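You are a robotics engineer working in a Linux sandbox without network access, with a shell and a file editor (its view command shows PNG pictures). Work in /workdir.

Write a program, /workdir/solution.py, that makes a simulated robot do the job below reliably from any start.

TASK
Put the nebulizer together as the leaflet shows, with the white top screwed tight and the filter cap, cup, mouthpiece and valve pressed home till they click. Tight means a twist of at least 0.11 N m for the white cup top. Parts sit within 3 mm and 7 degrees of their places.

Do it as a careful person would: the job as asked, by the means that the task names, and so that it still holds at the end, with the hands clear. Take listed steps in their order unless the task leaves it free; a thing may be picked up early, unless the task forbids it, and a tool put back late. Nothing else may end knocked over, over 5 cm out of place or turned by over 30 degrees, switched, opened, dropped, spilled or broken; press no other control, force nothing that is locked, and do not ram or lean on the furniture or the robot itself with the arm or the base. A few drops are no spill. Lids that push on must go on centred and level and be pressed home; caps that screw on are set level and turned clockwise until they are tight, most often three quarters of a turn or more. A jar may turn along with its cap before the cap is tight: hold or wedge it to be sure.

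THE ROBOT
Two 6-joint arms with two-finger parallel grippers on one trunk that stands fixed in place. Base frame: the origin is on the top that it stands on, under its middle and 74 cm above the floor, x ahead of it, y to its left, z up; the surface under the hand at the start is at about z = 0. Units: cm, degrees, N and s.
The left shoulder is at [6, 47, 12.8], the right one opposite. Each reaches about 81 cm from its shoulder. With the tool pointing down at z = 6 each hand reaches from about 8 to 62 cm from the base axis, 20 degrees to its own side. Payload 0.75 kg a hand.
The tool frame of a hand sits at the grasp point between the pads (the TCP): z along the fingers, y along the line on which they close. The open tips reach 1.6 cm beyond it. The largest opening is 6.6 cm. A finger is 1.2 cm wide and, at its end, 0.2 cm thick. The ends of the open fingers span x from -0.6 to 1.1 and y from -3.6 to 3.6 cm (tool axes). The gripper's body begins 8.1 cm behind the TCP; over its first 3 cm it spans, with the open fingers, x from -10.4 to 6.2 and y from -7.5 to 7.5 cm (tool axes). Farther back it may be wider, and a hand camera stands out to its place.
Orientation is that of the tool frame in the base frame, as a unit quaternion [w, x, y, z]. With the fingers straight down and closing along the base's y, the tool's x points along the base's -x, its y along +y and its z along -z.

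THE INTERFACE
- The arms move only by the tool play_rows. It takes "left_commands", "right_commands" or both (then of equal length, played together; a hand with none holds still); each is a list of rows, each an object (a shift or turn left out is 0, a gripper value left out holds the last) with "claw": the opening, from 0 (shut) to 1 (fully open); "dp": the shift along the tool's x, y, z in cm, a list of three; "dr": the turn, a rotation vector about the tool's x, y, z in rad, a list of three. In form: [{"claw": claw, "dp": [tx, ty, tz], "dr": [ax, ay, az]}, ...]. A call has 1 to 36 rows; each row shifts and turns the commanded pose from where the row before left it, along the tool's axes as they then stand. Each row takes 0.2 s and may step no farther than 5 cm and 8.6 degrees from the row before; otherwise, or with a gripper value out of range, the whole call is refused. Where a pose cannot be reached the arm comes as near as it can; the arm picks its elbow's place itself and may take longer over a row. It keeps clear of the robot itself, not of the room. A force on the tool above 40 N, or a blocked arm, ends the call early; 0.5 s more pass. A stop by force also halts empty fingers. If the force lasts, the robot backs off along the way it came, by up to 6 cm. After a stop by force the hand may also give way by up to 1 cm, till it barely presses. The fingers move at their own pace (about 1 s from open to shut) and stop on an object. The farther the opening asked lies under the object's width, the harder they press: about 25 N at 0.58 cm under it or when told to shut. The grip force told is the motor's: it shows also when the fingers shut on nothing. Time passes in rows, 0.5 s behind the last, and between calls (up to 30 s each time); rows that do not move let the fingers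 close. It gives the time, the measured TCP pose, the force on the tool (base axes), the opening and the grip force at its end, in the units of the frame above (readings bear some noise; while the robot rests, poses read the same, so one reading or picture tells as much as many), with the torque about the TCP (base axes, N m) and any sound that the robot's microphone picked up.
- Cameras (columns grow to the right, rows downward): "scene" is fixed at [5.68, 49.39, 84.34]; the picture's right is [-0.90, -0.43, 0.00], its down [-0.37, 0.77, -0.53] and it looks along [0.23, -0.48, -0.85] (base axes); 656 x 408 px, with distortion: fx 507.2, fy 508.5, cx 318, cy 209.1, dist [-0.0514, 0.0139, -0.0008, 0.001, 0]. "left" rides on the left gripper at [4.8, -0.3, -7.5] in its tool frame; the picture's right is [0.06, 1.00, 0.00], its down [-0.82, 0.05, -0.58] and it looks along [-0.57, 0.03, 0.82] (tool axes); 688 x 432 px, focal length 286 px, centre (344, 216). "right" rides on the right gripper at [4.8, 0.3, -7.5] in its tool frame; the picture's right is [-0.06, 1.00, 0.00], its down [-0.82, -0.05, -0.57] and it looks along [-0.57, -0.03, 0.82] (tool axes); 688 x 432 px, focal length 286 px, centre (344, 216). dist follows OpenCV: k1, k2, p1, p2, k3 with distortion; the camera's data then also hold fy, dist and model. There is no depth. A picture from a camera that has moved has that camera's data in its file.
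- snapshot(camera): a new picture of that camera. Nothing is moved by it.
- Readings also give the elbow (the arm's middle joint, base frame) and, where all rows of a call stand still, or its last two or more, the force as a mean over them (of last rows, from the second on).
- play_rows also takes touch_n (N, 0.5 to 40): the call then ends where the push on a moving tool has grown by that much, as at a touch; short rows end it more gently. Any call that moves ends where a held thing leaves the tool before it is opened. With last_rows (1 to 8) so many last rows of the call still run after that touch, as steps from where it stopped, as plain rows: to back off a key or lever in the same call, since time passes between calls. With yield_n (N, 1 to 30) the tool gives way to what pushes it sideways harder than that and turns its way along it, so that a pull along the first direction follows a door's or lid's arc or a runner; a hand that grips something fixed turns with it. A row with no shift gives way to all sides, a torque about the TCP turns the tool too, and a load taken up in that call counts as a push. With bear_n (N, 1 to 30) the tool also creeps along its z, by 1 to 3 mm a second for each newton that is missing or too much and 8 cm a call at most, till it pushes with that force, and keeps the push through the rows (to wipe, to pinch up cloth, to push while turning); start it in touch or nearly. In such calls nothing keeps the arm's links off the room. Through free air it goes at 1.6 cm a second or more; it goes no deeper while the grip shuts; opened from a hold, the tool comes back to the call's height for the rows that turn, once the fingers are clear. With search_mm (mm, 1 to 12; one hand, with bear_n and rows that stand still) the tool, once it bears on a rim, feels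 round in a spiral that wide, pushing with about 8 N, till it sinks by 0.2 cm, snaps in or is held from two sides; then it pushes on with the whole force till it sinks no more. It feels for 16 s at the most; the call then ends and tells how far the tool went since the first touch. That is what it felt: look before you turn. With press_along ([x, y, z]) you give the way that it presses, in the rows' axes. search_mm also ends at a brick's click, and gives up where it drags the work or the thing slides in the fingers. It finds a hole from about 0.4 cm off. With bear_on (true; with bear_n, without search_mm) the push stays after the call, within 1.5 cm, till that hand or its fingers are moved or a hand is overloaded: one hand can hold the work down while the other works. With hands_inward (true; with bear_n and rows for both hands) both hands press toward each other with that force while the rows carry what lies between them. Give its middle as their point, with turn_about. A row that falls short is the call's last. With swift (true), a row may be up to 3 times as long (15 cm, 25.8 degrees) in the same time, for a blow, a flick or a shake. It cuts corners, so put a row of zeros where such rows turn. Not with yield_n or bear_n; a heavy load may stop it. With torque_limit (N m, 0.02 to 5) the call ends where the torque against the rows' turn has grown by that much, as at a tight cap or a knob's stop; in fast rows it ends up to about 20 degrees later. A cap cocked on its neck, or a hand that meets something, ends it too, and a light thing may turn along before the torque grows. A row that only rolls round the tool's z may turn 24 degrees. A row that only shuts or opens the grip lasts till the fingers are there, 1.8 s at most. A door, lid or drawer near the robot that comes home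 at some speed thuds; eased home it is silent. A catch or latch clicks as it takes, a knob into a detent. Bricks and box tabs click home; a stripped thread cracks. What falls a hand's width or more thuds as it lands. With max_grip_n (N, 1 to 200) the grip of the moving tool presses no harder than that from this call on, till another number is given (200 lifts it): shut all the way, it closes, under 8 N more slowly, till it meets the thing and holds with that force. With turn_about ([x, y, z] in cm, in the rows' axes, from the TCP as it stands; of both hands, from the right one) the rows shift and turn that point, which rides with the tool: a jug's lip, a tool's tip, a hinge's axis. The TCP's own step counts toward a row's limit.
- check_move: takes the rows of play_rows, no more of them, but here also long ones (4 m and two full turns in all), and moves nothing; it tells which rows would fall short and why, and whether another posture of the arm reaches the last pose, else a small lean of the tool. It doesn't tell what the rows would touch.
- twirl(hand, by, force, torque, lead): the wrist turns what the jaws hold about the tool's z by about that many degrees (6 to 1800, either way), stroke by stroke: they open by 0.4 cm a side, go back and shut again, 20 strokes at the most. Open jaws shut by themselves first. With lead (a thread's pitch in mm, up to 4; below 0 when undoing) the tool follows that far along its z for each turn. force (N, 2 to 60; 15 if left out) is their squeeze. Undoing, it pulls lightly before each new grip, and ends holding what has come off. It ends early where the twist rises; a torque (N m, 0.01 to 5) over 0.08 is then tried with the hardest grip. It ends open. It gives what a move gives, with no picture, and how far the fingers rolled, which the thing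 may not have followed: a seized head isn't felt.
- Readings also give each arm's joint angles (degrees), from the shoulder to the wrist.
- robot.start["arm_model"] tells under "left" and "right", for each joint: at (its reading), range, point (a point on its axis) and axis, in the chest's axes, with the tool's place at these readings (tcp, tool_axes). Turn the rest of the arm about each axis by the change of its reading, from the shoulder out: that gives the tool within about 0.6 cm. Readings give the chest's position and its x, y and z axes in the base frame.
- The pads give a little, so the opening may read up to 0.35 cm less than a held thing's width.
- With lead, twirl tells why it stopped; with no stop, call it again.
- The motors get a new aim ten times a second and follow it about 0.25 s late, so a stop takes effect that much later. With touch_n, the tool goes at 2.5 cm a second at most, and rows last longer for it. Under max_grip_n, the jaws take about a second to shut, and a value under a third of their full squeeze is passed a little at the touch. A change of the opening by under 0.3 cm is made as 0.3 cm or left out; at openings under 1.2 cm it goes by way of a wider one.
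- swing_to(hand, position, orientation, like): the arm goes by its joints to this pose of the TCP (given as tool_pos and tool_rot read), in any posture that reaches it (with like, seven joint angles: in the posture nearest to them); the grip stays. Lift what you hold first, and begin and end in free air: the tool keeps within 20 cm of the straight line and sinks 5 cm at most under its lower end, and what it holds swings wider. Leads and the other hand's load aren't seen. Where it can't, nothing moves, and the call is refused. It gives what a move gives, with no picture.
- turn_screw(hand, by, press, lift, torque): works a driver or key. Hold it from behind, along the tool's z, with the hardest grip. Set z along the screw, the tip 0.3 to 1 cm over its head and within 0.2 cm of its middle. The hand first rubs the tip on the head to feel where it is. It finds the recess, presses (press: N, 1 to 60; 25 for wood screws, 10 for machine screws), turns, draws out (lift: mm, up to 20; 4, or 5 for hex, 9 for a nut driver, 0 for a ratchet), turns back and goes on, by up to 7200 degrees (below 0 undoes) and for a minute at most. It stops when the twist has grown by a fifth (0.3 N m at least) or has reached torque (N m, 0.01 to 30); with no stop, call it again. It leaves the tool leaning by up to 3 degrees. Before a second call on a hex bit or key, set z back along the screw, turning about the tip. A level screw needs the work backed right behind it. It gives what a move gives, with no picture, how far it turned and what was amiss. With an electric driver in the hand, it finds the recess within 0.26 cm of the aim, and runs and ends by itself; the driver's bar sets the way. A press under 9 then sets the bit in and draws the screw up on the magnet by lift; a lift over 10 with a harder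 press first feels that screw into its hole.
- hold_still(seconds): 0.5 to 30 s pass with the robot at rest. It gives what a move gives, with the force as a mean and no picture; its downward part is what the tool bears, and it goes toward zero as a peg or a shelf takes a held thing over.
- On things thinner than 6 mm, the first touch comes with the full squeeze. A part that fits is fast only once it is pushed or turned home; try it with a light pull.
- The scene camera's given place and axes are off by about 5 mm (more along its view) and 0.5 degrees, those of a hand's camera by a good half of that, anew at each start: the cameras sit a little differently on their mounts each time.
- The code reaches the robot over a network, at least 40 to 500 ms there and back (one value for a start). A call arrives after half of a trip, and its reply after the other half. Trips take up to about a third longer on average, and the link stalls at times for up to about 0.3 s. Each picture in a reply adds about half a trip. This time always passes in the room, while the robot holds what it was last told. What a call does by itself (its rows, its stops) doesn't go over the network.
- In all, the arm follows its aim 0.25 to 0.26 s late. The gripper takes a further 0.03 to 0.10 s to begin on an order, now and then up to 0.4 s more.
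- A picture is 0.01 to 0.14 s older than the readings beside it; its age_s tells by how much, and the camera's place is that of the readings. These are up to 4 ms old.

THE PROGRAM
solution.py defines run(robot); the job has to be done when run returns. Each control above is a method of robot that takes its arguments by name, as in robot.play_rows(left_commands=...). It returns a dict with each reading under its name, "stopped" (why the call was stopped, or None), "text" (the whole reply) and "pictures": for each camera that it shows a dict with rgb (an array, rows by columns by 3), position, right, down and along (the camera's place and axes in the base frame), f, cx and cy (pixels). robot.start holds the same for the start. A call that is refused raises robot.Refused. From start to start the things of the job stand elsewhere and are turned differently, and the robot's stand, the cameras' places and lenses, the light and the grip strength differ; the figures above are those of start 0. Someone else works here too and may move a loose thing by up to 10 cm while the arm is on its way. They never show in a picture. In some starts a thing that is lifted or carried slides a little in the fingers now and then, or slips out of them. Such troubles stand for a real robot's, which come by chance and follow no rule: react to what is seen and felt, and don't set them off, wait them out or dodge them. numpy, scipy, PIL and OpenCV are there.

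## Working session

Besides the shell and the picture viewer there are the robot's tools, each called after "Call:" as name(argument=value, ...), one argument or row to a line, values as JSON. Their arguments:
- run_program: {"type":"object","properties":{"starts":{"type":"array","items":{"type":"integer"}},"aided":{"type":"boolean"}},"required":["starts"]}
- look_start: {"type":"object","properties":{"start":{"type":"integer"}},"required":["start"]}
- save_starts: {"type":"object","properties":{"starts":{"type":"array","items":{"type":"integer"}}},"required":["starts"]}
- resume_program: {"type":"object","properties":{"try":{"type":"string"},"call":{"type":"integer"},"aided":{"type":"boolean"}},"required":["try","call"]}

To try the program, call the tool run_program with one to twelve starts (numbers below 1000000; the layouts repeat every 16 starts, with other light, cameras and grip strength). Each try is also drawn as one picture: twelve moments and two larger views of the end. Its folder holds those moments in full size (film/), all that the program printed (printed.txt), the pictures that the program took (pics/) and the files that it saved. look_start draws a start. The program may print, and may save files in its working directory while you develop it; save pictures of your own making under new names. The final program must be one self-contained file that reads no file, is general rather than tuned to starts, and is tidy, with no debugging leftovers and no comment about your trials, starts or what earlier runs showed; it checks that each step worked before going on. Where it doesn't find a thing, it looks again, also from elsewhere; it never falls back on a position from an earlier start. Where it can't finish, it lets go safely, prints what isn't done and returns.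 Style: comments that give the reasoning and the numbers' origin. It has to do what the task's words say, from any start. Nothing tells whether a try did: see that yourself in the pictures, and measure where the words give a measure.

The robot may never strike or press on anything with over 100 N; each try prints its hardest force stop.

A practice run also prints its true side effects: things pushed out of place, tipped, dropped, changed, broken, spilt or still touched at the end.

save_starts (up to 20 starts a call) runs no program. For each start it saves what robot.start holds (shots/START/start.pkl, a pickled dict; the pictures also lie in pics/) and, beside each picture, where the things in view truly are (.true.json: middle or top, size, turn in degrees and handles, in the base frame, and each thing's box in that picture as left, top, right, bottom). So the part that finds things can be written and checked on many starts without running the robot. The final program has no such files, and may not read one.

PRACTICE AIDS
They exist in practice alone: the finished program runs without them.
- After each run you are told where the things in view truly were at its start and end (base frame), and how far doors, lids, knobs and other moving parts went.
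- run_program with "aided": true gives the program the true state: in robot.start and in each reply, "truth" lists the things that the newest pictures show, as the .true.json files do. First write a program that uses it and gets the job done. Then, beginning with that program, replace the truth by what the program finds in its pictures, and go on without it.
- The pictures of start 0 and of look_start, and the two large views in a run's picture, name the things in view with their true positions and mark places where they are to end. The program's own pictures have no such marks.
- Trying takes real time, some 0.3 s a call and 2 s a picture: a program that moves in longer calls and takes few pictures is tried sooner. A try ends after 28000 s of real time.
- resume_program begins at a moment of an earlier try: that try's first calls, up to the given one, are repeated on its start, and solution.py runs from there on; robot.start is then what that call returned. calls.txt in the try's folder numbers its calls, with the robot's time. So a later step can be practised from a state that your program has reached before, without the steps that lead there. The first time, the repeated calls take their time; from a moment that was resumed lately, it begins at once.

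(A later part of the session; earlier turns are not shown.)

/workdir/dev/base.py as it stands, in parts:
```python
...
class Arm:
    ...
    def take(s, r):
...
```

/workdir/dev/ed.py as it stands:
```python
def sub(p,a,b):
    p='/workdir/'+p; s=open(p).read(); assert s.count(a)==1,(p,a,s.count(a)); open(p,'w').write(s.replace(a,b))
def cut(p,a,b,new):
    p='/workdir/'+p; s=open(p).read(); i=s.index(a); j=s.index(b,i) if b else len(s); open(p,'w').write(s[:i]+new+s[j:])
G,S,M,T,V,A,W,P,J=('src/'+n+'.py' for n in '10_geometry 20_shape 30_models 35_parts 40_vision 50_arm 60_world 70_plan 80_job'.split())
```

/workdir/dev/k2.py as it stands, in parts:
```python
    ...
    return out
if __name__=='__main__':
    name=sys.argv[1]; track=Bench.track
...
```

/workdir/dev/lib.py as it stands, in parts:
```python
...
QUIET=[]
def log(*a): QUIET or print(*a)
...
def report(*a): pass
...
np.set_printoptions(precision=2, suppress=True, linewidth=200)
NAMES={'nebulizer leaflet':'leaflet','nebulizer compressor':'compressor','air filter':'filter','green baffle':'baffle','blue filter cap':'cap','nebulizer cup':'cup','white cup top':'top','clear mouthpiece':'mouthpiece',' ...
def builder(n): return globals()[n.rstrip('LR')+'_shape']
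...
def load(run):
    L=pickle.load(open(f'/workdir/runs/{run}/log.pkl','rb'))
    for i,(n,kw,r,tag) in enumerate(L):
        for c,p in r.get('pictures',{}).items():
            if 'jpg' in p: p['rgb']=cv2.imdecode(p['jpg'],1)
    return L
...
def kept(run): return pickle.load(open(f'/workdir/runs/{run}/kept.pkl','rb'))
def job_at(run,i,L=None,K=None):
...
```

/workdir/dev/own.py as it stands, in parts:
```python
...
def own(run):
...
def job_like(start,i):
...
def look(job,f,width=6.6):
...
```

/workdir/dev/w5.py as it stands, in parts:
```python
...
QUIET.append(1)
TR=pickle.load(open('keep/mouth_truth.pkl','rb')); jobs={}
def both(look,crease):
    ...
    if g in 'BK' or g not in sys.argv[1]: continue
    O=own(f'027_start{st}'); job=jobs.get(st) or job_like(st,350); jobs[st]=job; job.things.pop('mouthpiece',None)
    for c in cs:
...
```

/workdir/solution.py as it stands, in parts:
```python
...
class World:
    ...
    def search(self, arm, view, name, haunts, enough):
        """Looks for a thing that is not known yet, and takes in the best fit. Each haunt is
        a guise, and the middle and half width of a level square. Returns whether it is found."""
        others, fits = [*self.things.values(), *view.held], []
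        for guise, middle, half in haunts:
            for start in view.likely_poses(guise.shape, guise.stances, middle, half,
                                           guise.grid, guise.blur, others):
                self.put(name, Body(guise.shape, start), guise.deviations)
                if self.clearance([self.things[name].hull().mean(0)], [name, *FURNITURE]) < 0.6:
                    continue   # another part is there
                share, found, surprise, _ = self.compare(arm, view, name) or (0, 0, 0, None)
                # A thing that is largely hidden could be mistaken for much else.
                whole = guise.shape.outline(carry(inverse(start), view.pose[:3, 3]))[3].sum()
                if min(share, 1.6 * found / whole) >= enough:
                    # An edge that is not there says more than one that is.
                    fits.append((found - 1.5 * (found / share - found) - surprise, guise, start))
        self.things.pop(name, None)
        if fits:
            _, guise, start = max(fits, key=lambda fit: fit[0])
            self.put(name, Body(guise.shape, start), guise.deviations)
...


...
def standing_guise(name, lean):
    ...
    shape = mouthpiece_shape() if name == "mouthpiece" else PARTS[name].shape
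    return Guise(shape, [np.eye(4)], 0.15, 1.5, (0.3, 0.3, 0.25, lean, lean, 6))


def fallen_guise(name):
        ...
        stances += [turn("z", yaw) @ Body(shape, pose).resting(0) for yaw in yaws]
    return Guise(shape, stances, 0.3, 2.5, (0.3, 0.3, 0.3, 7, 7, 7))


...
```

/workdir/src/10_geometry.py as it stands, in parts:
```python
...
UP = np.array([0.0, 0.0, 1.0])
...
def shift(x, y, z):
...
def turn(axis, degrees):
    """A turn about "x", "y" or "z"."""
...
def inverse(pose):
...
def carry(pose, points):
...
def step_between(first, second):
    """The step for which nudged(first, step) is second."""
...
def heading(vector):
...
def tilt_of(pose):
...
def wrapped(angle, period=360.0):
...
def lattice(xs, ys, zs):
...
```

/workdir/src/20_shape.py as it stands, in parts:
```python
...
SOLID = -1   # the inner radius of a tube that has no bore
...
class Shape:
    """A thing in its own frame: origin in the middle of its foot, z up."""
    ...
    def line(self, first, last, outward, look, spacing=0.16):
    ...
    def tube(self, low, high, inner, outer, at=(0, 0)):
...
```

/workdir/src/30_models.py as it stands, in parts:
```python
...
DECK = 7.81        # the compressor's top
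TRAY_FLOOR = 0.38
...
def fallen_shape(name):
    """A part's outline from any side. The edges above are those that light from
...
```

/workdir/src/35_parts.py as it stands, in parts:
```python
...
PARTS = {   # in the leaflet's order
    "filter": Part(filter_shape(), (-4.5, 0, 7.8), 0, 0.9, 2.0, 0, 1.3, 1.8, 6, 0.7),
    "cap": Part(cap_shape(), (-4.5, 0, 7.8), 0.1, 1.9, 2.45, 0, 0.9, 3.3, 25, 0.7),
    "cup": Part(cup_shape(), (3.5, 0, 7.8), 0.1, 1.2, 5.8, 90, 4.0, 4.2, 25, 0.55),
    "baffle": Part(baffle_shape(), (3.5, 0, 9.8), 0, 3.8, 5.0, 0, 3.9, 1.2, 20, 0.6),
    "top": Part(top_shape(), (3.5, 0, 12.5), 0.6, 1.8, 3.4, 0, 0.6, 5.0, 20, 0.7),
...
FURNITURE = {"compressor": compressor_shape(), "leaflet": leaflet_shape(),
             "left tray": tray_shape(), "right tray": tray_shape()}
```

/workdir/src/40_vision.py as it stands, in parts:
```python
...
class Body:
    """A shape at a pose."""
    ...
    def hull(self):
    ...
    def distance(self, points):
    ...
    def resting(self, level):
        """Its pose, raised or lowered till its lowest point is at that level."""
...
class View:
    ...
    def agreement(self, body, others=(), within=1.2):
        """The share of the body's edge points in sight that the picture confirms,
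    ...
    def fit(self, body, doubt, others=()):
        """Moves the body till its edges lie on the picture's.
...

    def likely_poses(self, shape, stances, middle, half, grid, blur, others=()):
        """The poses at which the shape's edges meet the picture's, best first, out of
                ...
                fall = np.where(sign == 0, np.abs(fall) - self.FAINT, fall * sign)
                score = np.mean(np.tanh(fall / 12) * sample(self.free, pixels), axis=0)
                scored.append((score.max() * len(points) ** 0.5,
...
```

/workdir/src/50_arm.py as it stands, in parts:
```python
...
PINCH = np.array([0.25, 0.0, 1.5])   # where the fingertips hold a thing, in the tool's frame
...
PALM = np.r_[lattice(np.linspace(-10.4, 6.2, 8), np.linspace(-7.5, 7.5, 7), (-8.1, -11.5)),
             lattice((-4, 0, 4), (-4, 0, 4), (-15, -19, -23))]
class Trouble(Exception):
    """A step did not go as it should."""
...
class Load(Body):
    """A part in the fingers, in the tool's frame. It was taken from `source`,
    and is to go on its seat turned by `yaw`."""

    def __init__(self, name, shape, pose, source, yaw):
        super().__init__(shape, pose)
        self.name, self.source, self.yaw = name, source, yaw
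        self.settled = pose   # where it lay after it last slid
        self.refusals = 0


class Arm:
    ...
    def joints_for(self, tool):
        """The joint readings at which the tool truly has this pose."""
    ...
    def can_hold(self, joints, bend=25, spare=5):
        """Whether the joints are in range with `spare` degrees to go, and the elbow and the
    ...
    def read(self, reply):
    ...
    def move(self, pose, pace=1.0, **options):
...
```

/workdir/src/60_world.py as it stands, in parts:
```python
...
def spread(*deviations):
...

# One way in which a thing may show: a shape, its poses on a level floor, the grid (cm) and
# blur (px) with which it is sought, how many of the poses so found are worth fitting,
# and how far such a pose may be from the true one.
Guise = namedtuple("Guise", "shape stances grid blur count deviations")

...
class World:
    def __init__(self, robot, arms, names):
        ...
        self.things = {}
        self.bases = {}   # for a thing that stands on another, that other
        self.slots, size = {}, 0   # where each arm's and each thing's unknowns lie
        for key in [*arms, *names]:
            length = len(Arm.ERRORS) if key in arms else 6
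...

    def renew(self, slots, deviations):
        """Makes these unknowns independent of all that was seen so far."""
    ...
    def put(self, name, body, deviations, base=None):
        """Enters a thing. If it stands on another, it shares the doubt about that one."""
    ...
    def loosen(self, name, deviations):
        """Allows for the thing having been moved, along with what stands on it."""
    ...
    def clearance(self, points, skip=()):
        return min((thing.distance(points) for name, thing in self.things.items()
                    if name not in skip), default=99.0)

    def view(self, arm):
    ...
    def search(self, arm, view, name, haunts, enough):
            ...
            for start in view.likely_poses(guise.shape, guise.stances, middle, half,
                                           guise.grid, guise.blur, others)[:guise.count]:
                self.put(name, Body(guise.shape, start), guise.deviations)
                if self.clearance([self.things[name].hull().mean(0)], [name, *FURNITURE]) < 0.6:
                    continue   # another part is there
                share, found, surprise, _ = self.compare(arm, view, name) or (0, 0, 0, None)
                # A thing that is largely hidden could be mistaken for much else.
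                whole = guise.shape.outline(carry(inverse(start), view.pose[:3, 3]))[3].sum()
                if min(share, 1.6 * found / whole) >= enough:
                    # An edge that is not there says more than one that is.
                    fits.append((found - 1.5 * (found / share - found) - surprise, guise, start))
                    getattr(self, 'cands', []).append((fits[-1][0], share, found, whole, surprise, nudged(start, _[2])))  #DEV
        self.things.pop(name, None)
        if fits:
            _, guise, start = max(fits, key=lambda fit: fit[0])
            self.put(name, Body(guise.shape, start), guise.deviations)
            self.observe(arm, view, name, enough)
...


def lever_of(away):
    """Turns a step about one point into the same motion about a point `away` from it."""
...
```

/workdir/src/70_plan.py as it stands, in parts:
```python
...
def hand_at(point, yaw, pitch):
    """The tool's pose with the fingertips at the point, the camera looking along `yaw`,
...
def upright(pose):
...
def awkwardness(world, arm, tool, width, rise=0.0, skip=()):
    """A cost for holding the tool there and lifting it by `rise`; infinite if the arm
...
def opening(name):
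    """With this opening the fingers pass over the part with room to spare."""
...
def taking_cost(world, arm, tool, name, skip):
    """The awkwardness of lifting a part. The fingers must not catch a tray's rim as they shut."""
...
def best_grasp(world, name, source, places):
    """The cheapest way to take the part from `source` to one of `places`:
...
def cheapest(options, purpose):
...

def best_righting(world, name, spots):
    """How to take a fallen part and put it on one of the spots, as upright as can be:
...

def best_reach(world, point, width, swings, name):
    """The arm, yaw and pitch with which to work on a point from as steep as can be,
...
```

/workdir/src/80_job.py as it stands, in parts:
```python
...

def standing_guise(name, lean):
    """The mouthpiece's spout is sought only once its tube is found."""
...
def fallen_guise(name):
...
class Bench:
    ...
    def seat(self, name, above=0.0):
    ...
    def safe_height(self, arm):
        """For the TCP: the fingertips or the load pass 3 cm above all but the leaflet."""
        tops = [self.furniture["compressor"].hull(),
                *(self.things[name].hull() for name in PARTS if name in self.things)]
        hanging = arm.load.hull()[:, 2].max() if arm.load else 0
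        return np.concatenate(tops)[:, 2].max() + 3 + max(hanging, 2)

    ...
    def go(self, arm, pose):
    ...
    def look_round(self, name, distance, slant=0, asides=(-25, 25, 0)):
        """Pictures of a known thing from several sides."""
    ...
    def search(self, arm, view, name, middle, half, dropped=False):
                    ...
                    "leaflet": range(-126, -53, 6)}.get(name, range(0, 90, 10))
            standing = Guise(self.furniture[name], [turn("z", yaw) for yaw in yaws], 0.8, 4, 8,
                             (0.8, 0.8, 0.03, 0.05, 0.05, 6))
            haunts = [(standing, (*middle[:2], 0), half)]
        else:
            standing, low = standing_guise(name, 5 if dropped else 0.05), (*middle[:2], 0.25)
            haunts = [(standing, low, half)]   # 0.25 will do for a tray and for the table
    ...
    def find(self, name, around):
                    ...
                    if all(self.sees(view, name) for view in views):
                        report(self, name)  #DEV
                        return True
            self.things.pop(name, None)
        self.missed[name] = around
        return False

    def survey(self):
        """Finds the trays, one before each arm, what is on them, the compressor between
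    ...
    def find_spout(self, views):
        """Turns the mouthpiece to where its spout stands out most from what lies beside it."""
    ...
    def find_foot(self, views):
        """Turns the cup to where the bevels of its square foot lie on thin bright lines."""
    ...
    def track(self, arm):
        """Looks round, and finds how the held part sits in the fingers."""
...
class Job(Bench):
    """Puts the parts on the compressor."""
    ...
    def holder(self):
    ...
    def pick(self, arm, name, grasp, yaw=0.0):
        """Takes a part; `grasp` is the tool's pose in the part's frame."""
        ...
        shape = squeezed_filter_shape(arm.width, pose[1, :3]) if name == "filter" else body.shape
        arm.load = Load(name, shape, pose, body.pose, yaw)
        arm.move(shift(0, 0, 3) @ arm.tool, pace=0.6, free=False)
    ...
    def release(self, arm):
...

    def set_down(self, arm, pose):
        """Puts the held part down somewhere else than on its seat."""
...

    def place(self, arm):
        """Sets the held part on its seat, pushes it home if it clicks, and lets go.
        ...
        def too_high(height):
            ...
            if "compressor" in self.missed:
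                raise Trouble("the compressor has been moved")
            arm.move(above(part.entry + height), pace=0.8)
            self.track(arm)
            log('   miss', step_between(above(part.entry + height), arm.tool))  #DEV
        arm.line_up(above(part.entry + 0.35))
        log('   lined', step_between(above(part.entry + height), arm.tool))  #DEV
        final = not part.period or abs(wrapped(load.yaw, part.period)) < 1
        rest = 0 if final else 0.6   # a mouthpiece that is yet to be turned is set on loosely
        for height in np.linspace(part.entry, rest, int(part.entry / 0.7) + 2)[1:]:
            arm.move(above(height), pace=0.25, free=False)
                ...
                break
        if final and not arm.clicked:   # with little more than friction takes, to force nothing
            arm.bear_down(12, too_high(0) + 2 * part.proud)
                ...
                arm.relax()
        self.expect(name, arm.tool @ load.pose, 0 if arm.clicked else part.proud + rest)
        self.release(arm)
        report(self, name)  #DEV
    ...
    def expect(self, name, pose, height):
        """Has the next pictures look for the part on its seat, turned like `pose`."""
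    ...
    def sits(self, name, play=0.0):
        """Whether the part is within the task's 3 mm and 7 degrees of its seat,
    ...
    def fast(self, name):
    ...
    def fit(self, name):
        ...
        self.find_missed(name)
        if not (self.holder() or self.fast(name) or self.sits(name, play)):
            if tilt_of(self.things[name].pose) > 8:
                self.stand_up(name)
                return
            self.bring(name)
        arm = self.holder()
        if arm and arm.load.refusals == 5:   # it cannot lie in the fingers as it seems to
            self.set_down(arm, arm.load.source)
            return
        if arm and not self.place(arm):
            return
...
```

```bash
cd /workdir/dev && cat > w6.py <<'EOF'
"""variants of the fallen search: is the best fit the true one?"""
from own import *
import lib,inspect,textwrap,time
QUIET.append(1)
TR=pickle.load(open('keep/mouth_truth.pkl','rb')); jobs={}
src=open('../src/40_vision.py').read(); src=textwrap.dedent(src[src.index('    def likely_poses'):])
def variant(scale):
    d=dict(vars(lib)); exec(src.replace('fall / 12',f'fall / {scale}'),d); return d['likely_poses']
for g,(st,cs,P) in TR.items():
    if g not in sys.argv[1]: continue
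    O=own(f'027_start{st}'); job=jobs.get(st) or job_like(st,350); jobs[st]=job; job.things.pop('mouthpiece',None)
    for c in cs[-4:]:
        arm,v=look(job,O[c]); others=list(job.things.values())
        gu=fallen_guise('mouthpiece'); mid=carry(P,(0,0,2.25)); line=[]
        for scale in (12,5):
            C=variant(scale)(v,gu.shape,gu.stances,(mid[0]+1,mid[1]+1,.25),8,.3,2.5,others)
            C=[Q for Q in C[:400] if job.world.clearance(carry(Q,[(0,0,1),(0,0,3.5)]),FURNITURE)>0.9][:30]
            R=[[],[],[]]
            for i,Q in enumerate(C):
                b=Body(gu.shape,Q)
                for r in R:
                    lever=lever_of(b.pose[:3,3]-b.hull().mean(0))
                    v.fit(b,lever@spread(*gu.deviations)@lever.T,others); s,f=v.agreement(b,others)
                    good=np.linalg.norm(carry(b.pose,(0,0,2.25))-mid)<.8 and np.linalg.norm(step_between(P,b.pose)[3:])<12
                    if s>.5: r.append((f-1.5*(f/s-f),good,i,s))
            for r in R:
                a=max([x for x in r if x[1]],default=None); w=max([x for x in r if not x[1]],default=None)
                line.append('%s/%s'%('%d(#%d %.2f)'%(a[0],min(x[2] for x in r if x[1]),a[3]) if a else '--',round(w[0]) if w else '-'))
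            line.append('|')
        print(g,c,*line,flush=True)
EOF
(timeout 570 python3 w6.py ADEI > /tmp/1.txt & timeout 570 python3 w6.py FGHJ > /tmp/2.txt; wait); cat /tmp/1.txt /tmp/2.txt
```

```text
A 399 53(#6 0.73)/8 41(#6 0.70)/34 41(#6 0.70)/32 | 53(#6 0.73)/-1 41(#6 0.70)/34 41(#6 0.70)/32 |
A 401 --/28 --/35 --/35 | --/4 --/19 --/31 |
A 403 --/31 --/41 --/34 | --/34 --/36 --/34 |
A 405 --/4 --/16 --/10 | --/0 --/5 --/16 |
D 489 142(#0 0.95)/52 139(#0 0.94)/69 139(#0 0.94)/76 | 142(#0 0.95)/48 139(#0 0.94)/69 139(#0 0.94)/76 |
D 491 93(#3 0.84)/20 93(#3 0.84)/22 95(#3 0.84)/22 | 93(#4 0.84)/20 93(#4 0.84)/22 95(#4 0.84)/22 |
D 493 150(#0 0.96)/82 150(#0 0.96)/84 150(#0 0.96)/80 | 150(#0 0.96)/82 150(#0 0.96)/80 150(#0 0.96)/82 |
E 521 91(#0 0.84)/44 91(#0 0.84)/47 89(#0 0.83)/52 | 89(#0 0.83)/52 91(#0 0.84)/54 89(#0 0.83)/54 |
E 519 -20(#4 0.54)/-10 -17(#4 0.55)/28 -17(#4 0.55)/22 | -20(#1 0.54)/14 -17(#1 0.55)/32 -17(#1 0.55)/29 |
E 523 64(#0 0.77)/-11 62(#0 0.76)/-12 62(#0 0.76)/-8 | 64(#0 0.77)/0 64(#0 0.77)/-10 62(#0 0.76)/11 |
E 525 82(#0 0.84)/52 80(#0 0.84)/60 80(#0 0.84)/62 | 77(#0 0.83)/55 77(#0 0.83)/62 80(#0 0.84)/62 |
I 461 148(#0 0.96)/69 148(#0 0.96)/72 145(#0 0.96)/74 | 148(#0 0.96)/69 148(#0 0.96)/72 145(#0 0.96)/74 |
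I 459 87(#0 0.81)/51 87(#0 0.81)/62 89(#0 0.82)/64 | 87(#0 0.81)/48 87(#0 0.81)/62 89(#0 0.82)/64 |
I 463 117(#0 0.88)/69 112(#0 0.87)/66 115(#0 0.88)/66 | 115(#0 0.88)/69 115(#0 0.88)/66 115(#0 0.88)/66 |
F 549 -6(#1 0.58)/6 -2(#1 0.59)/42 -3(#1 0.59)/41 | -6(#1 0.58)/42 -2(#1 0.59)/46 -3(#1 0.59)/41 |
F 551 131(#0 0.95)/86 131(#0 0.95)/102 131(#0 0.95)/101 | 113(#0 0.89)/86 113(#0 0.89)/102 113(#0 0.89)/101 |
F 555 23(#0 0.67)/32 20(#0 0.66)/24 20(#0 0.66)/19 | 23(#0 0.67)/32 20(#0 0.66)/24 20(#0 0.66)/19 |
F 557 103(#0 0.88)/76 102(#0 0.88)/73 102(#0 0.88)/73 | 103(#0 0.88)/76 102(#0 0.88)/73 102(#0 0.88)/73 |
G 533 103(#2 0.86)/78 133(#2 0.95)/30 128(#2 0.93)/34 | 103(#4 0.86)/82 131(#4 0.94)/30 128(#4 0.93)/34 |
G 531 117(#4 0.89)/8 117(#0 0.89)/20 122(#0 0.90)/18 | 128(#1 0.91)/8 119(#0 0.90)/20 122(#0 0.90)/14 |
G 535 --/26 --/24 118(#15 0.90)/22 | --/26 --/24 118(#26 0.90)/14 |
G 549 --/30 --/38 126(#4 0.92)/52 | --/18 --/53 126(#16 0.92)/40 |
H 432 148(#0 0.95)/121 148(#0 0.95)/126 148(#0 0.95)/82 | 148(#0 0.95)/111 148(#0 0.95)/126 148(#0 0.95)/82 |
H 430 131(#0 0.94)/82 126(#0 0.93)/78 131(#0 0.94)/88 | 131(#1 0.94)/82 126(#1 0.93)/78 131(#1 0.94)/88 |
H 434 135(#0 0.93)/86 135(#0 0.93)/84 137(#0 0.93)/86 | 135(#1 0.93)/86 135(#1 0.93)/84 137(#1 0.93)/86 |
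J 507 130(#3 0.94)/110 130(#3 0.94)/111 130(#3 0.94)/111 | 130(#11 0.94)/110 130(#11 0.94)/111 130(#11 0.94)/111 |
J 503 104(#7 0.88)/70 84(#7 0.83)/72 77(#7 0.81)/69 | 112(#8 0.90)/69 84(#8 0.83)/66 79(#8 0.82)/90 |
J 505 55(#2 0.76)/57 55(#2 0.76)/56 58(#2 0.77)/58 | 55(#1 0.76)/57 53(#1 0.75)/56 58(#1 0.77)/58 |
```

```bash
cd /workdir/dev && cp backup/src_v9/{60_world,80_job}.py ../src/ && python3 - <<'EOF'
from ed import *
sub(W,'''# One way in which a thing may show: a shape, its poses on a level floor, the grid (cm) and
# blur (px) with which it is sought, and how far a pose so found may be from the true one.
Guise = namedtuple("Guise", "shape stances grid blur deviations")''','''# One way in which a thing may show: a shape, its poses on a level floor, the grid (cm) and
# blur (px) with which it is sought, how many of the poses so found are worth fitting, how far
# they may be from the true one, and whether the thing may be propped up at any angle.
Guise = namedtuple("Guise", "shape stances grid blur count deviations propped")''')
sub(W,'''        self.bases = {}   # for a thing that stands on another, that other
''','''        self.bases = {}      # for a thing that stands on another, that other
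        self.reserved = {}   # for a lost thing, the room in which it may still be
''')
sub(W,'''        return min((thing.distance(points) for name, thing in self.things.items()
                    if name not in skip), default=99.0)
''','''        return min((body.distance(points)
                    for name, body in [*self.things.items(), *self.reserved.items()]
                    if name not in skip), default=99.0)
''')
sub(W,'''                                           guise.grid, guise.blur, others):
                self.put(name, Body(guise.shape, start), guise.deviations)
                if self.clearance([self.things[name].hull().mean(0)], [name, *FURNITURE]) < 0.6:
''','''                                           guise.grid, guise.blur, others)[:guise.count]:
                body = Body(guise.shape, start)
                for _ in range(2 * guise.propped):   # each fit can turn it by some 10 degrees
                    lever = lever_of(body.pose[:3, 3] - body.hull().mean(0))
                    view.fit(body, lever @ spread(*guise.deviations) @ lever.T, others)
                start = body.pose
                self.put(name, body, guise.deviations)
                if self.clearance([body.hull().mean(0)], [name, *FURNITURE]) < 0.6:
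''')
sub(J,'''def standing_guise(name, lean):''','''def standing_guise(name, dropped):''')
sub(J,'''    return Guise(shape, [np.eye(4)], 0.15, 1.5, (0.3, 0.3, 0.25, lean, lean, 6))''','''    lean = 5 if dropped else 0.05
    return Guise(shape, [np.eye(4)], 0.15, 1.5, 8, (0.3, 0.3, 0.25, lean, lean, 6), dropped)''')
sub(J,'0.3, 2.5, (0.3, 0.3, 0.3, 7, 7, 7))','0.3, 2.5, 30, (0.3, 0.3, 0.3, 7, 7, 7), True)')
sub(J,'''for yaw in yaws], 0.8, 4,
                             (0.8, 0.8, 0.03, 0.05, 0.05, 6))''','''for yaw in yaws], 0.8, 4, 8,
                             (0.8, 0.8, 0.03, 0.05, 0.05, 6), False)''')
sub(J,'standing_guise(name, 5 if dropped else 0.05)','standing_guise(name, dropped)')
EOF
cat > w7.py <<'EOF'
"""how a leaning mouthpiece gets to its seat"""
from lib import *
import time
rng=np.random.default_rng(int(sys.argv[1]))
def at(run):
    L=pickle.load(open(f'/workdir/runs/{run}/log.pkl','rb')); K=kept(run)
    i=min(j for j in K if K[j]['load'] and K[j]['load'][0]=='mouthpiece')
    for j in (0,i):
        for p in L[j][2]['pictures'].values(): p['rgb']=cv2.imdecode(p['jpg'],1)
    return job_at(run,i,L,K)[0],K[i]
name='mouthpiece'
for run in sys.argv[2:] if __name__=='__main__' else ():
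    job,k=at(run); g=fallen_guise(name); c=job.things['compressor'].pose[:3,3]; src=k['tool'][:3,3]; seat=job.seat(name,.45)
    half=[(y,best_grasp(job.world,name,seat@turn('z',y),[seat])[0]) for y in range(45,360,45)]
    print(run,int(run.split('start')[1])%16,'halfway',[(y,round(float(c),1)) for y,c in half],flush=True)
    out=[]
    for yaw in range(0,360,60):
        while True:
            p=(c+(src-c)*rng.uniform(.5,1)+rng.normal(0,4,3))*(1,1,0); b=Body(g.shape,shift(*p)@turn('z',yaw)@turn('x',38)); b.pose=b.resting(0.3)
            if job.world.clearance(b.hull(),[name])>0.1: break
        job.world.put(name,b,(.1,)*6)
        for tag,pl in (('direct',[seat]),('relay',[seat@turn('z',y) for y,c in half if c<3]),('any',[seat@turn('z',y) for y,c in half if c>=3])):
            cost,arm,grasp,place=best_grasp(job.world,name,b.pose,pl)
            if arm: out.append('%d:%s %s %.1f p%d'%(yaw,tag,arm.side[0],cost,180-tilt_of(grasp))); break
        else: out.append(f'{yaw}:NONE {p[:2]}')
    print('    ',out,flush=True)
EOF
(timeout 580 python3 w7.py 1 025_start65 025_start66 025_start69 025_start73 024_start58 024_start60 > /tmp/1.txt & timeout 580 python3 w7.py 2 025_start75 025_start77 025_start78 025_start79 024_start56 024_start51 > /tmp/2.txt; wait); cat /tmp/1.txt /tmp/2.txt
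```

```text
025_start65 1 halfway [(45, 0.7), (90, 0.9), (135, 1.1), (180, 1.1), (225, 0.7), (270, 0.7), (315, 0.7)]
     ['0:relay r 4.0 p36', '60:relay r 3.6 p36', '120:relay r 3.6 p36', '180:direct l 2.3 p10', '240:direct l 1.2 p0', '300:relay r 4.6 p36']
025_start66 2 halfway [(45, 1.1), (90, 1.2), (135, 1.7), (180, 3.0), (225, 4.0), (270, 3.1), (315, 1.3)]
     ['0:direct r 0.9 p10', '60:direct r 1.2 p10', '120:direct r 2.2 p20', '180:direct r 3.0 p19', '240:direct r 1.1 p10', '300:direct r 1.8 p19']
025_start69 5 halfway [(45, 1.0), (90, 1.3), (135, 1.8), (180, 1.7), (225, 1.3), (270, 1.0), (315, 0.9)]
     ['0:direct r 1.9 p10', '60:direct r 1.7 p10', '120:direct r 5.3 p19', '180:direct r 2.3 p20', '240:direct r 3.1 p20', '300:direct r 2.8 p19']
025_start73 9 halfway [(45, 2.1), (90, 5.2), (135, inf), (180, inf), (225, 2.1), (270, 1.4), (315, 1.2)]
     ['0:relay r 2.8 p28', '60:relay r 2.4 p28', '120:relay r 2.5 p28', '180:relay l 2.9 p19', '240:direct l 1.4 p10', '300:relay r 3.7 p28']
024_start58 10 halfway [(45, 1.1), (90, 1.3), (135, 1.9), (180, inf), (225, inf), (270, 3.8), (315, 1.5)]
     ['0:direct r 5.1 p28', '60:relay r 2.2 p28', '120:relay r 2.4 p28', '180:direct l 2.8 p0', '240:direct l 2.2 p10', '300:any r 3.5 p19']
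024_start60 12 halfway [(45, 1.6), (90, 3.0), (135, inf), (180, inf), (225, inf), (270, 3.0), (315, 1.6)]
     ['0:relay r 1.7 p20', '60:relay r 1.7 p20', '120:relay r 1.7 p20', '180:relay r 2.8 p28', '240:relay r 2.1 p20', '300:relay r 2.8 p19']
025_start75 11 halfway [(45, 1.0), (90, 1.1), (135, 1.3), (180, 1.8), (225, 1.8), (270, 1.8), (315, 1.2)]
     ['0:direct r 2.6 p10', '60:direct r 2.2 p10', '120:direct r 2.9 p10', '180:direct l 2.9 p10', '240:NONE [32.63 -6.55]', '300:direct r 2.5 p10']
025_start77 13 halfway [(45, 1.0), (90, 1.1), (135, 1.3), (180, 1.9), (225, 1.9), (270, 1.9), (315, 1.2)]
     ['0:direct r 1.7 p20', '60:direct r 3.4 p19', '120:direct r 3.8 p36', '180:direct r 2.2 p20', '240:direct r 2.0 p20', '300:direct r 2.4 p19']
025_start78 14 halfway [(45, 0.8), (90, 0.8), (135, 0.9), (180, 1.1), (225, 0.9), (270, 0.9), (315, 0.9)]
     ['0:direct r 3.8 p36', '60:direct r 3.4 p36', '120:direct r 3.4 p36', '180:direct l 1.4 p10', '240:direct l 1.0 p0', '300:direct r 5.2 p36']
025_start79 15 halfway [(45, 0.9), (90, 1.0), (135, 1.2), (180, 1.3), (225, 1.2), (270, 1.2), (315, 1.2)]
     ['0:direct r 1.3 p0', '60:direct r 1.2 p0', '120:direct r 1.3 p10', '180:direct r 1.1 p0', '240:direct r 1.1 p0', '300:direct r 1.8 p19']
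024_start56 8 halfway [(45, 1.4), (90, 1.7), (135, 4.5), (180, inf), (225, inf), (270, 2.8), (315, 1.7)]
     ['0:direct r 2.0 p20', '60:direct r 1.7 p20', '120:direct r 2.2 p20', '180:NONE [ 33.98 -11.41]', '240:direct r 1.6 p20', '300:direct r 2.5 p20']
024_start51 3 halfway [(45, 1.3), (90, 1.6), (135, 2.2), (180, inf), (225, 4.5), (270, 2.5), (315, 2.2)]
     ['0:direct r 2.2 p10', '60:direct r 1.9 p10', '120:relay r 2.9 p28', '180:relay r 5.4 p19', '240:relay r 2.3 p19', '300:direct r 6.0 p20']
```

```bash
cd /workdir/dev && python3 - <<'EOF'
from ed import *
cut(P,'def best_righting(','def best_reach(','''LEANS = np.arange(-56, 49, 8)   # as far as the hand can lean before it meets the table


def holds_on(world, name):
    """The ways to take a part however it lies: cost, arm, the tool's pose in the part's frame."""
    pose = world.things[name].pose
    # A mouthpiece on its side is taken above its spout; all are taken a little below their axis.
    spout_aside = name == "mouthpiece" and abs(pose[2, 0]) > 0.5
    point = carry(pose, (4.25 if spout_aside else max(PARTS[name].pinch, 1.1)) * UP) - 0.15 * UP
    for arm, yaw, pitch in product(world.arms, heading(pose[:, 2]) + np.arange(0, 360, 30), LEANS):
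        tool = hand_at(point, yaw, pitch)
        grasp = inverse(pose) @ tool
        if not 0.25 < abs(grasp[2, 1]) < 0.97:   # the pads lie flat on its sides or ends
            yield taking_cost(world, arm, tool, name, []) + (pitch / 50) ** 2, arm, grasp


def best_putting(world, name, holds):
    """With which of the holds to put a part on a free spot of a tray, as upright as can be:
    the arm, the tool's pose in the part's frame, and the part's new pose.

    Leaning the hand from one side to the other rights a part that lies on its side.
    One that is upside down, or hemmed in, is first laid on its side in the open."""
    spots = [spot for tray in ("left tray", "right tray") if tray in world.things for spot
             in carry(world.things[tray].pose, lattice((-4, 0, 4), (-4, 0, 4), [TRAY_FLOOR]))]
    shape, width, takes, options = fallen_shape(name), opening(name), {}, []
    for (taking, arm, grasp), lean in product(holds, LEANS):
        tilt = tilt_of(hand_at((0, 0, 0), 0, lean) @ inverse(grasp))
        steady = tilt < 15 or name == "mouthpiece"   # beyond that, all topple that have no spout
        cost = taking + (tilt / 4 if steady else 12 + abs(tilt - 90) / 4) + (lean / 50) ** 2
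        if cost < takes.get((arm, lean), [np.inf])[0]:
            takes[arm, lean] = cost, grasp
    for (arm, lean), (cost, grasp) in sorted(takes.items(), key=lambda take: take[1][0]):
        if any(option[0] < cost for option in options):
            break
        for spot, yaw in product(spots, range(0, 360, 30)):
            put = Body(shape, hand_at(spot, yaw, lean) @ inverse(grasp))
            put.pose = put.resting(spot[2])
            room = world.clearance(put.hull(), [name])
            if room > 1:
                giving = awkwardness(world, arm, put.pose @ grasp, width, 3, [name])
                if giving < np.inf and tilt_of(put.pose) > 65:   # it will be taken again
                    again = hand_at(carry(put.pose @ grasp, PINCH), heading(-put.pose[:, 2]), 48)
                    giving += min(awkwardness(world, arm, again, width, 3, [name]), 10)
                options.append((cost + giving + 4 / room, arm, grasp, put.pose))
    return cheapest(options, f"to stand the {name} on a tray")


''')
sub(A,'''    """A part in the fingers, in the tool's frame. It was taken from `source`,
    and is to go on its seat turned by `yaw`."""

    def __init__(self, name, shape, pose, source, yaw):
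        super().__init__(shape, pose)
        self.name, self.source, self.yaw = name, source, yaw
''','''    """A part in the fingers, in the tool's frame. It is to go on its seat turned by `yaw`."""

    def __init__(self, name, shape, pose, yaw):
        super().__init__(shape, pose)
        self.name, self.yaw = name, yaw
''')
sub(J,'Load(name, shape, pose, body.pose, yaw)','Load(name, shape, pose, yaw)')
sub(J,'''        tops = [self.furniture["compressor"].hull(),
                *(self.things[name].hull() for name in PARTS if name in self.things)]
''','''        tops = [self.furniture["compressor"].hull(),
                *(self.things[name].hull() for name in PARTS if name in self.things),
                *(room.hull() for room in self.world.reserved.values())]
''')
sub(J,'''        self.things.pop(name, None)
        distance, half, asides''','''        self.things.pop(name, None)
        if name in PARTS and np.hypot(*(self.seat(name)[:3, 3] - around)[:2]) < 4:
            around = self.reserve_seat(name)
        distance, half, asides''')
sub(J,'''                        report(self, name)  #DEV
                        return True
''','''                        report(self, name)  #DEV
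                        self.world.reserved.pop(name, None)
                        return True
''')
sub(J,'''    def survey(self):''','''    def reserve_seat(self, name):
        """A part that was lost over its seat may stand on it, loose and cocked. Keeps the
        hands out of that room, and returns its middle."""
        part, room = PARTS[name], Shape()
        height = part.proud + part.entry + part.height
        room.tube(0, height, SOLID, np.hypot(*part.shape.hull()[:, :2].T).max() + 0.5)
        self.world.reserved[name] = Body(room, self.seat(name))
        return self.seat(name, height / 2)[:3, 3]

    def survey(self):''')
cut(J,'    def set_down(self, arm, pose):','    def place(self, arm):','''    def set_down(self, arm):
        """Puts the held part on a tray."""
        load = arm.load
        pose = best_putting(self.world, load.name, [(0, arm, inverse(load.pose))])[2]
        log('set down', load.name, arm.side, 180 - round(tilt_of(pose @ inverse(load.pose))), round(tilt_of(pose)), pose[:3, 3])  #DEV

        def above(height):
            return shift(0, 0, height) @ pose @ inverse(load.pose)
        self.go(arm, above(4))
        self.track(arm)
        for height in (1.5, 0.5, 0):
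            arm.move(above(height), pace=0.5, free=height > 0)
        self.missed[load.name] = pose[:3, 3]   # it may yet topple or roll
        self.release(arm)

    def stand_up(self, name):
        """Takes a part that has fallen or is hemmed in, and puts it on a tray."""
        arm, grasp, _ = best_putting(self.world, name, holds_on(self.world, name))
        log('stand up', name, arm.side, round(tilt_of(self.things[name].pose)), 180 - round(tilt_of(self.things[name].pose @ grasp)), round(tilt_of(_)))  #DEV
        self.pick(arm, name, grasp)
        self.set_down(arm)

    def study(self, name):
        """Finds out all about a standing part's pose that its seat asks for."""
        body = self.things[name]
        if body.pose[2, 3] < DECK + 0.5 and tilt_of(body.pose) < 8:   # it is on a level floor
            rim = shift(0, 0, PARTS[name].height)   # of which the pictures tell most
            self.world.loosen(name, tilt_of(body.pose) * np.array([0.04, 0.04, 0.04, 0, 0, 0]))
            body.pose = upright(body.pose @ rim) @ inverse(rim)
            self.world.renew(self.world.slots[name][3:5], [0.3, 0.3])
        else:   # it may be cocked on its seat or peg
            self.world.loosen(name, (0.1, 0.1, 0.2, 3, 3, 0))
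        if name == "cup":   # its foot shows only from low down
            self.find_foot(self.look_round(name, 18, slant=42))
        if name == "mouthpiece":
            self.find_spout(self.look_round(name, 21, asides=(-35, 35)))
        if name in self.missed:
            raise Trouble(f"the {name} has been moved")
        report(self, name)  #DEV

    def bring(self, name):
        """Takes the part so that it can go on its seat; returns False if it lies too badly.
        If no hand can turn the mouthpiece far enough on the way, it is first set there
        turned, and then taken again."""
        body = self.things[name]
        # Off its peg the mouthpiece hardly balances, so it is also taken as it leans on its spout.
        if tilt_of(body.pose) > (50 if name == "mouthpiece" else 8):
            return False
        if tilt_of(body.pose) < 25:
            self.study(name)
        seat = self.seat(name, PARTS[name].proud)
        _, arm, grasp, place = best_grasp(self.world, name, body.pose, [seat])
        if arm is None and name == "mouthpiece":
            halfway = [pose for pose in (seat @ turn("z", yaw) for yaw in range(45, 360, 45))
                       if best_grasp(self.world, name, pose, [seat])[0] < 3]
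            _, arm, grasp, place = best_grasp(self.world, name, body.pose, halfway)
        if arm is None:
            return False
        log('   plan', round(_, 2), arm.side, round(180 - tilt_of(grasp)), round(tilt_of(body.pose)))  #DEV
        self.pick(arm, name, grasp, heading((inverse(seat) @ place)[:, 0]))
        if name == "mouthpiece":   # it will be held upright
            arm.load.shape = PARTS[name].shape
        return True

    def can_place(self, arm):
        """Whether the hand still gets to the seat, though its load may have swung."""
        load, part = arm.load, PARTS[arm.load.name]
        tool = self.seat(load.name, part.proud) @ turn("z", load.yaw) @ inverse(load.pose)
        joints = arm.joints_for(shift(0, 0, part.entry + 1) @ tool)
        return self.world.clearance(carry(tool, PALM)) > 0 and arm.can_hold(joints, 10, 0)

''')
sub(J,'''                raise Trouble("the compressor has been moved")
            arm.move(above(part.entry + height), pace=0.8)
''','''                raise Trouble("the compressor has been moved")
            if not self.can_place(arm):
                raise Trouble(f"the {name} has swung too far in the fingers")
            arm.move(above(part.entry + height), pace=0.8)
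''')
sub(J,'''        final = not part.period or abs(wrapped(load.yaw, part.period)) < 1
        rest = 0 if final else 0.6   # a mouthpiece that is yet to be turned is set on loosely
        for height in np.linspace(part.entry, rest, int(part.entry / 0.7) + 2)[1:]:''','''        for height in np.linspace(part.entry, 0, int(part.entry / 0.7) + 2)[1:]:''')
sub(J,'''        if final and not arm.clicked:   # with''','''        final = not part.period or abs(wrapped(load.yaw, part.period)) < 1
        if final and not arm.clicked:   # with''')
sub(J,'''        self.expect(name, arm.tool @ load.pose, 0 if arm.clicked else part.proud + rest)
''','''        loose = 0 if final else too_high(0)   # unpushed, the mouthpiece sticks where it is let go
        self.expect(name, arm.tool @ load.pose, 0 if arm.clicked else part.proud + loose)
''')
sub(J,'''        if not (self.holder() or self.fast(name) or self.sits(name, play)):
            if tilt_of(self.things[name].pose) > 8:
                self.stand_up(name)
                return
            self.bring(name)
        arm = self.holder()
        if arm and arm.load.refusals == 5:   # it cannot lie in the fingers as it seems to
            self.set_down(arm, arm.load.source)
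            return
''','''        if not (self.holder() or self.fast(name) or self.sits(name, play) or self.bring(name)):
            self.stand_up(name)
            return
        arm = self.holder()
        # A part that was refused five times cannot lie in the fingers as it seems to.
        if arm and (arm.load.refusals == 5 or not self.can_place(arm)):
            self.set_down(arm)
            return
''')
sub(J,'self.set_down(arm, arm.load.source)','self.set_down(arm)')
EOF
cat > w8.py <<'EOF'
"""would can_place have refused any normal hold?"""
from lib import *
for d in sorted(sum([glob.glob(f'../runs/{a}*') for a in sys.argv[1:]],[])):
    run=d[8:]; L=pickle.load(open(d+'/log.pkl','rb')); K=kept(run)
    for p in L[0][2]['pictures'].values(): p['rgb']=cv2.imdecode(p['jpg'],1)
    class R: start=L[0][2]
    job=Job(R); res={}
    for i,k in K.items():
        if not k['load'] or 'compressor' not in k['things']: continue
        n,p=k['load']; part=PARTS[n]; seat=k['things']['compressor']@shift(*part.seat); off=inverse(seat)@k['tool']@p
        if np.hypot(*off[:2,3])>6 or off[2,3]<part.entry+part.proud or tilt_of(off)>20: continue
        arm=job.arms[k['side']=='right']; arm.errors=k['errors']; tool=seat@shift(0,0,part.proud)@turn('z',heading(off[:,0]))@inverse(p)
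        room=Body(FURNITURE['leaflet'],k['things']['leaflet']).distance(carry(tool,PALM)); j=arm.joints_for(shift(0,0,part.entry+1)@tool)
        m=np.array([room,min(j[2]-arm.crank,j[4]),np.minimum(j-arm.limits[:,0],arm.limits[:,1]-j).min()])
        res[n]=np.minimum(res.get(n,m),m)
    print(run,{n:m.round(1).tolist() for n,m in res.items() if m[0]<1.2 or m[1]<24 or m[2]<5},flush=True)
EOF
python3 w8.py 022 024 025 028
```

```text
022_start102 {}
022_start108 {}
022_start116 {}
022_start118 {}
022_start143 {}
022_start148 {}
022_start149 {}
022_start161 {}
022_start167 {}
022_start169 {}
022_start179 {}
022_start26 {'mouthpiece': [14.3, 12.9, 20.1]}
024_start169 {}
024_start40 {}
024_start51 {}
024_start56 {}
024_start57 {}
024_start58 {}
024_start60 {'mouthpiece': [14.2, 13.7, 20.9]}
024_start63 {}
025_start65 {}
025_start66 {}
025_start69 {}
025_start73 {}
025_start75 {}
025_start77 {}
025_start78 {}
025_start79 {}
028_start209 {}
028_start210 {}
028_start219 {}
```

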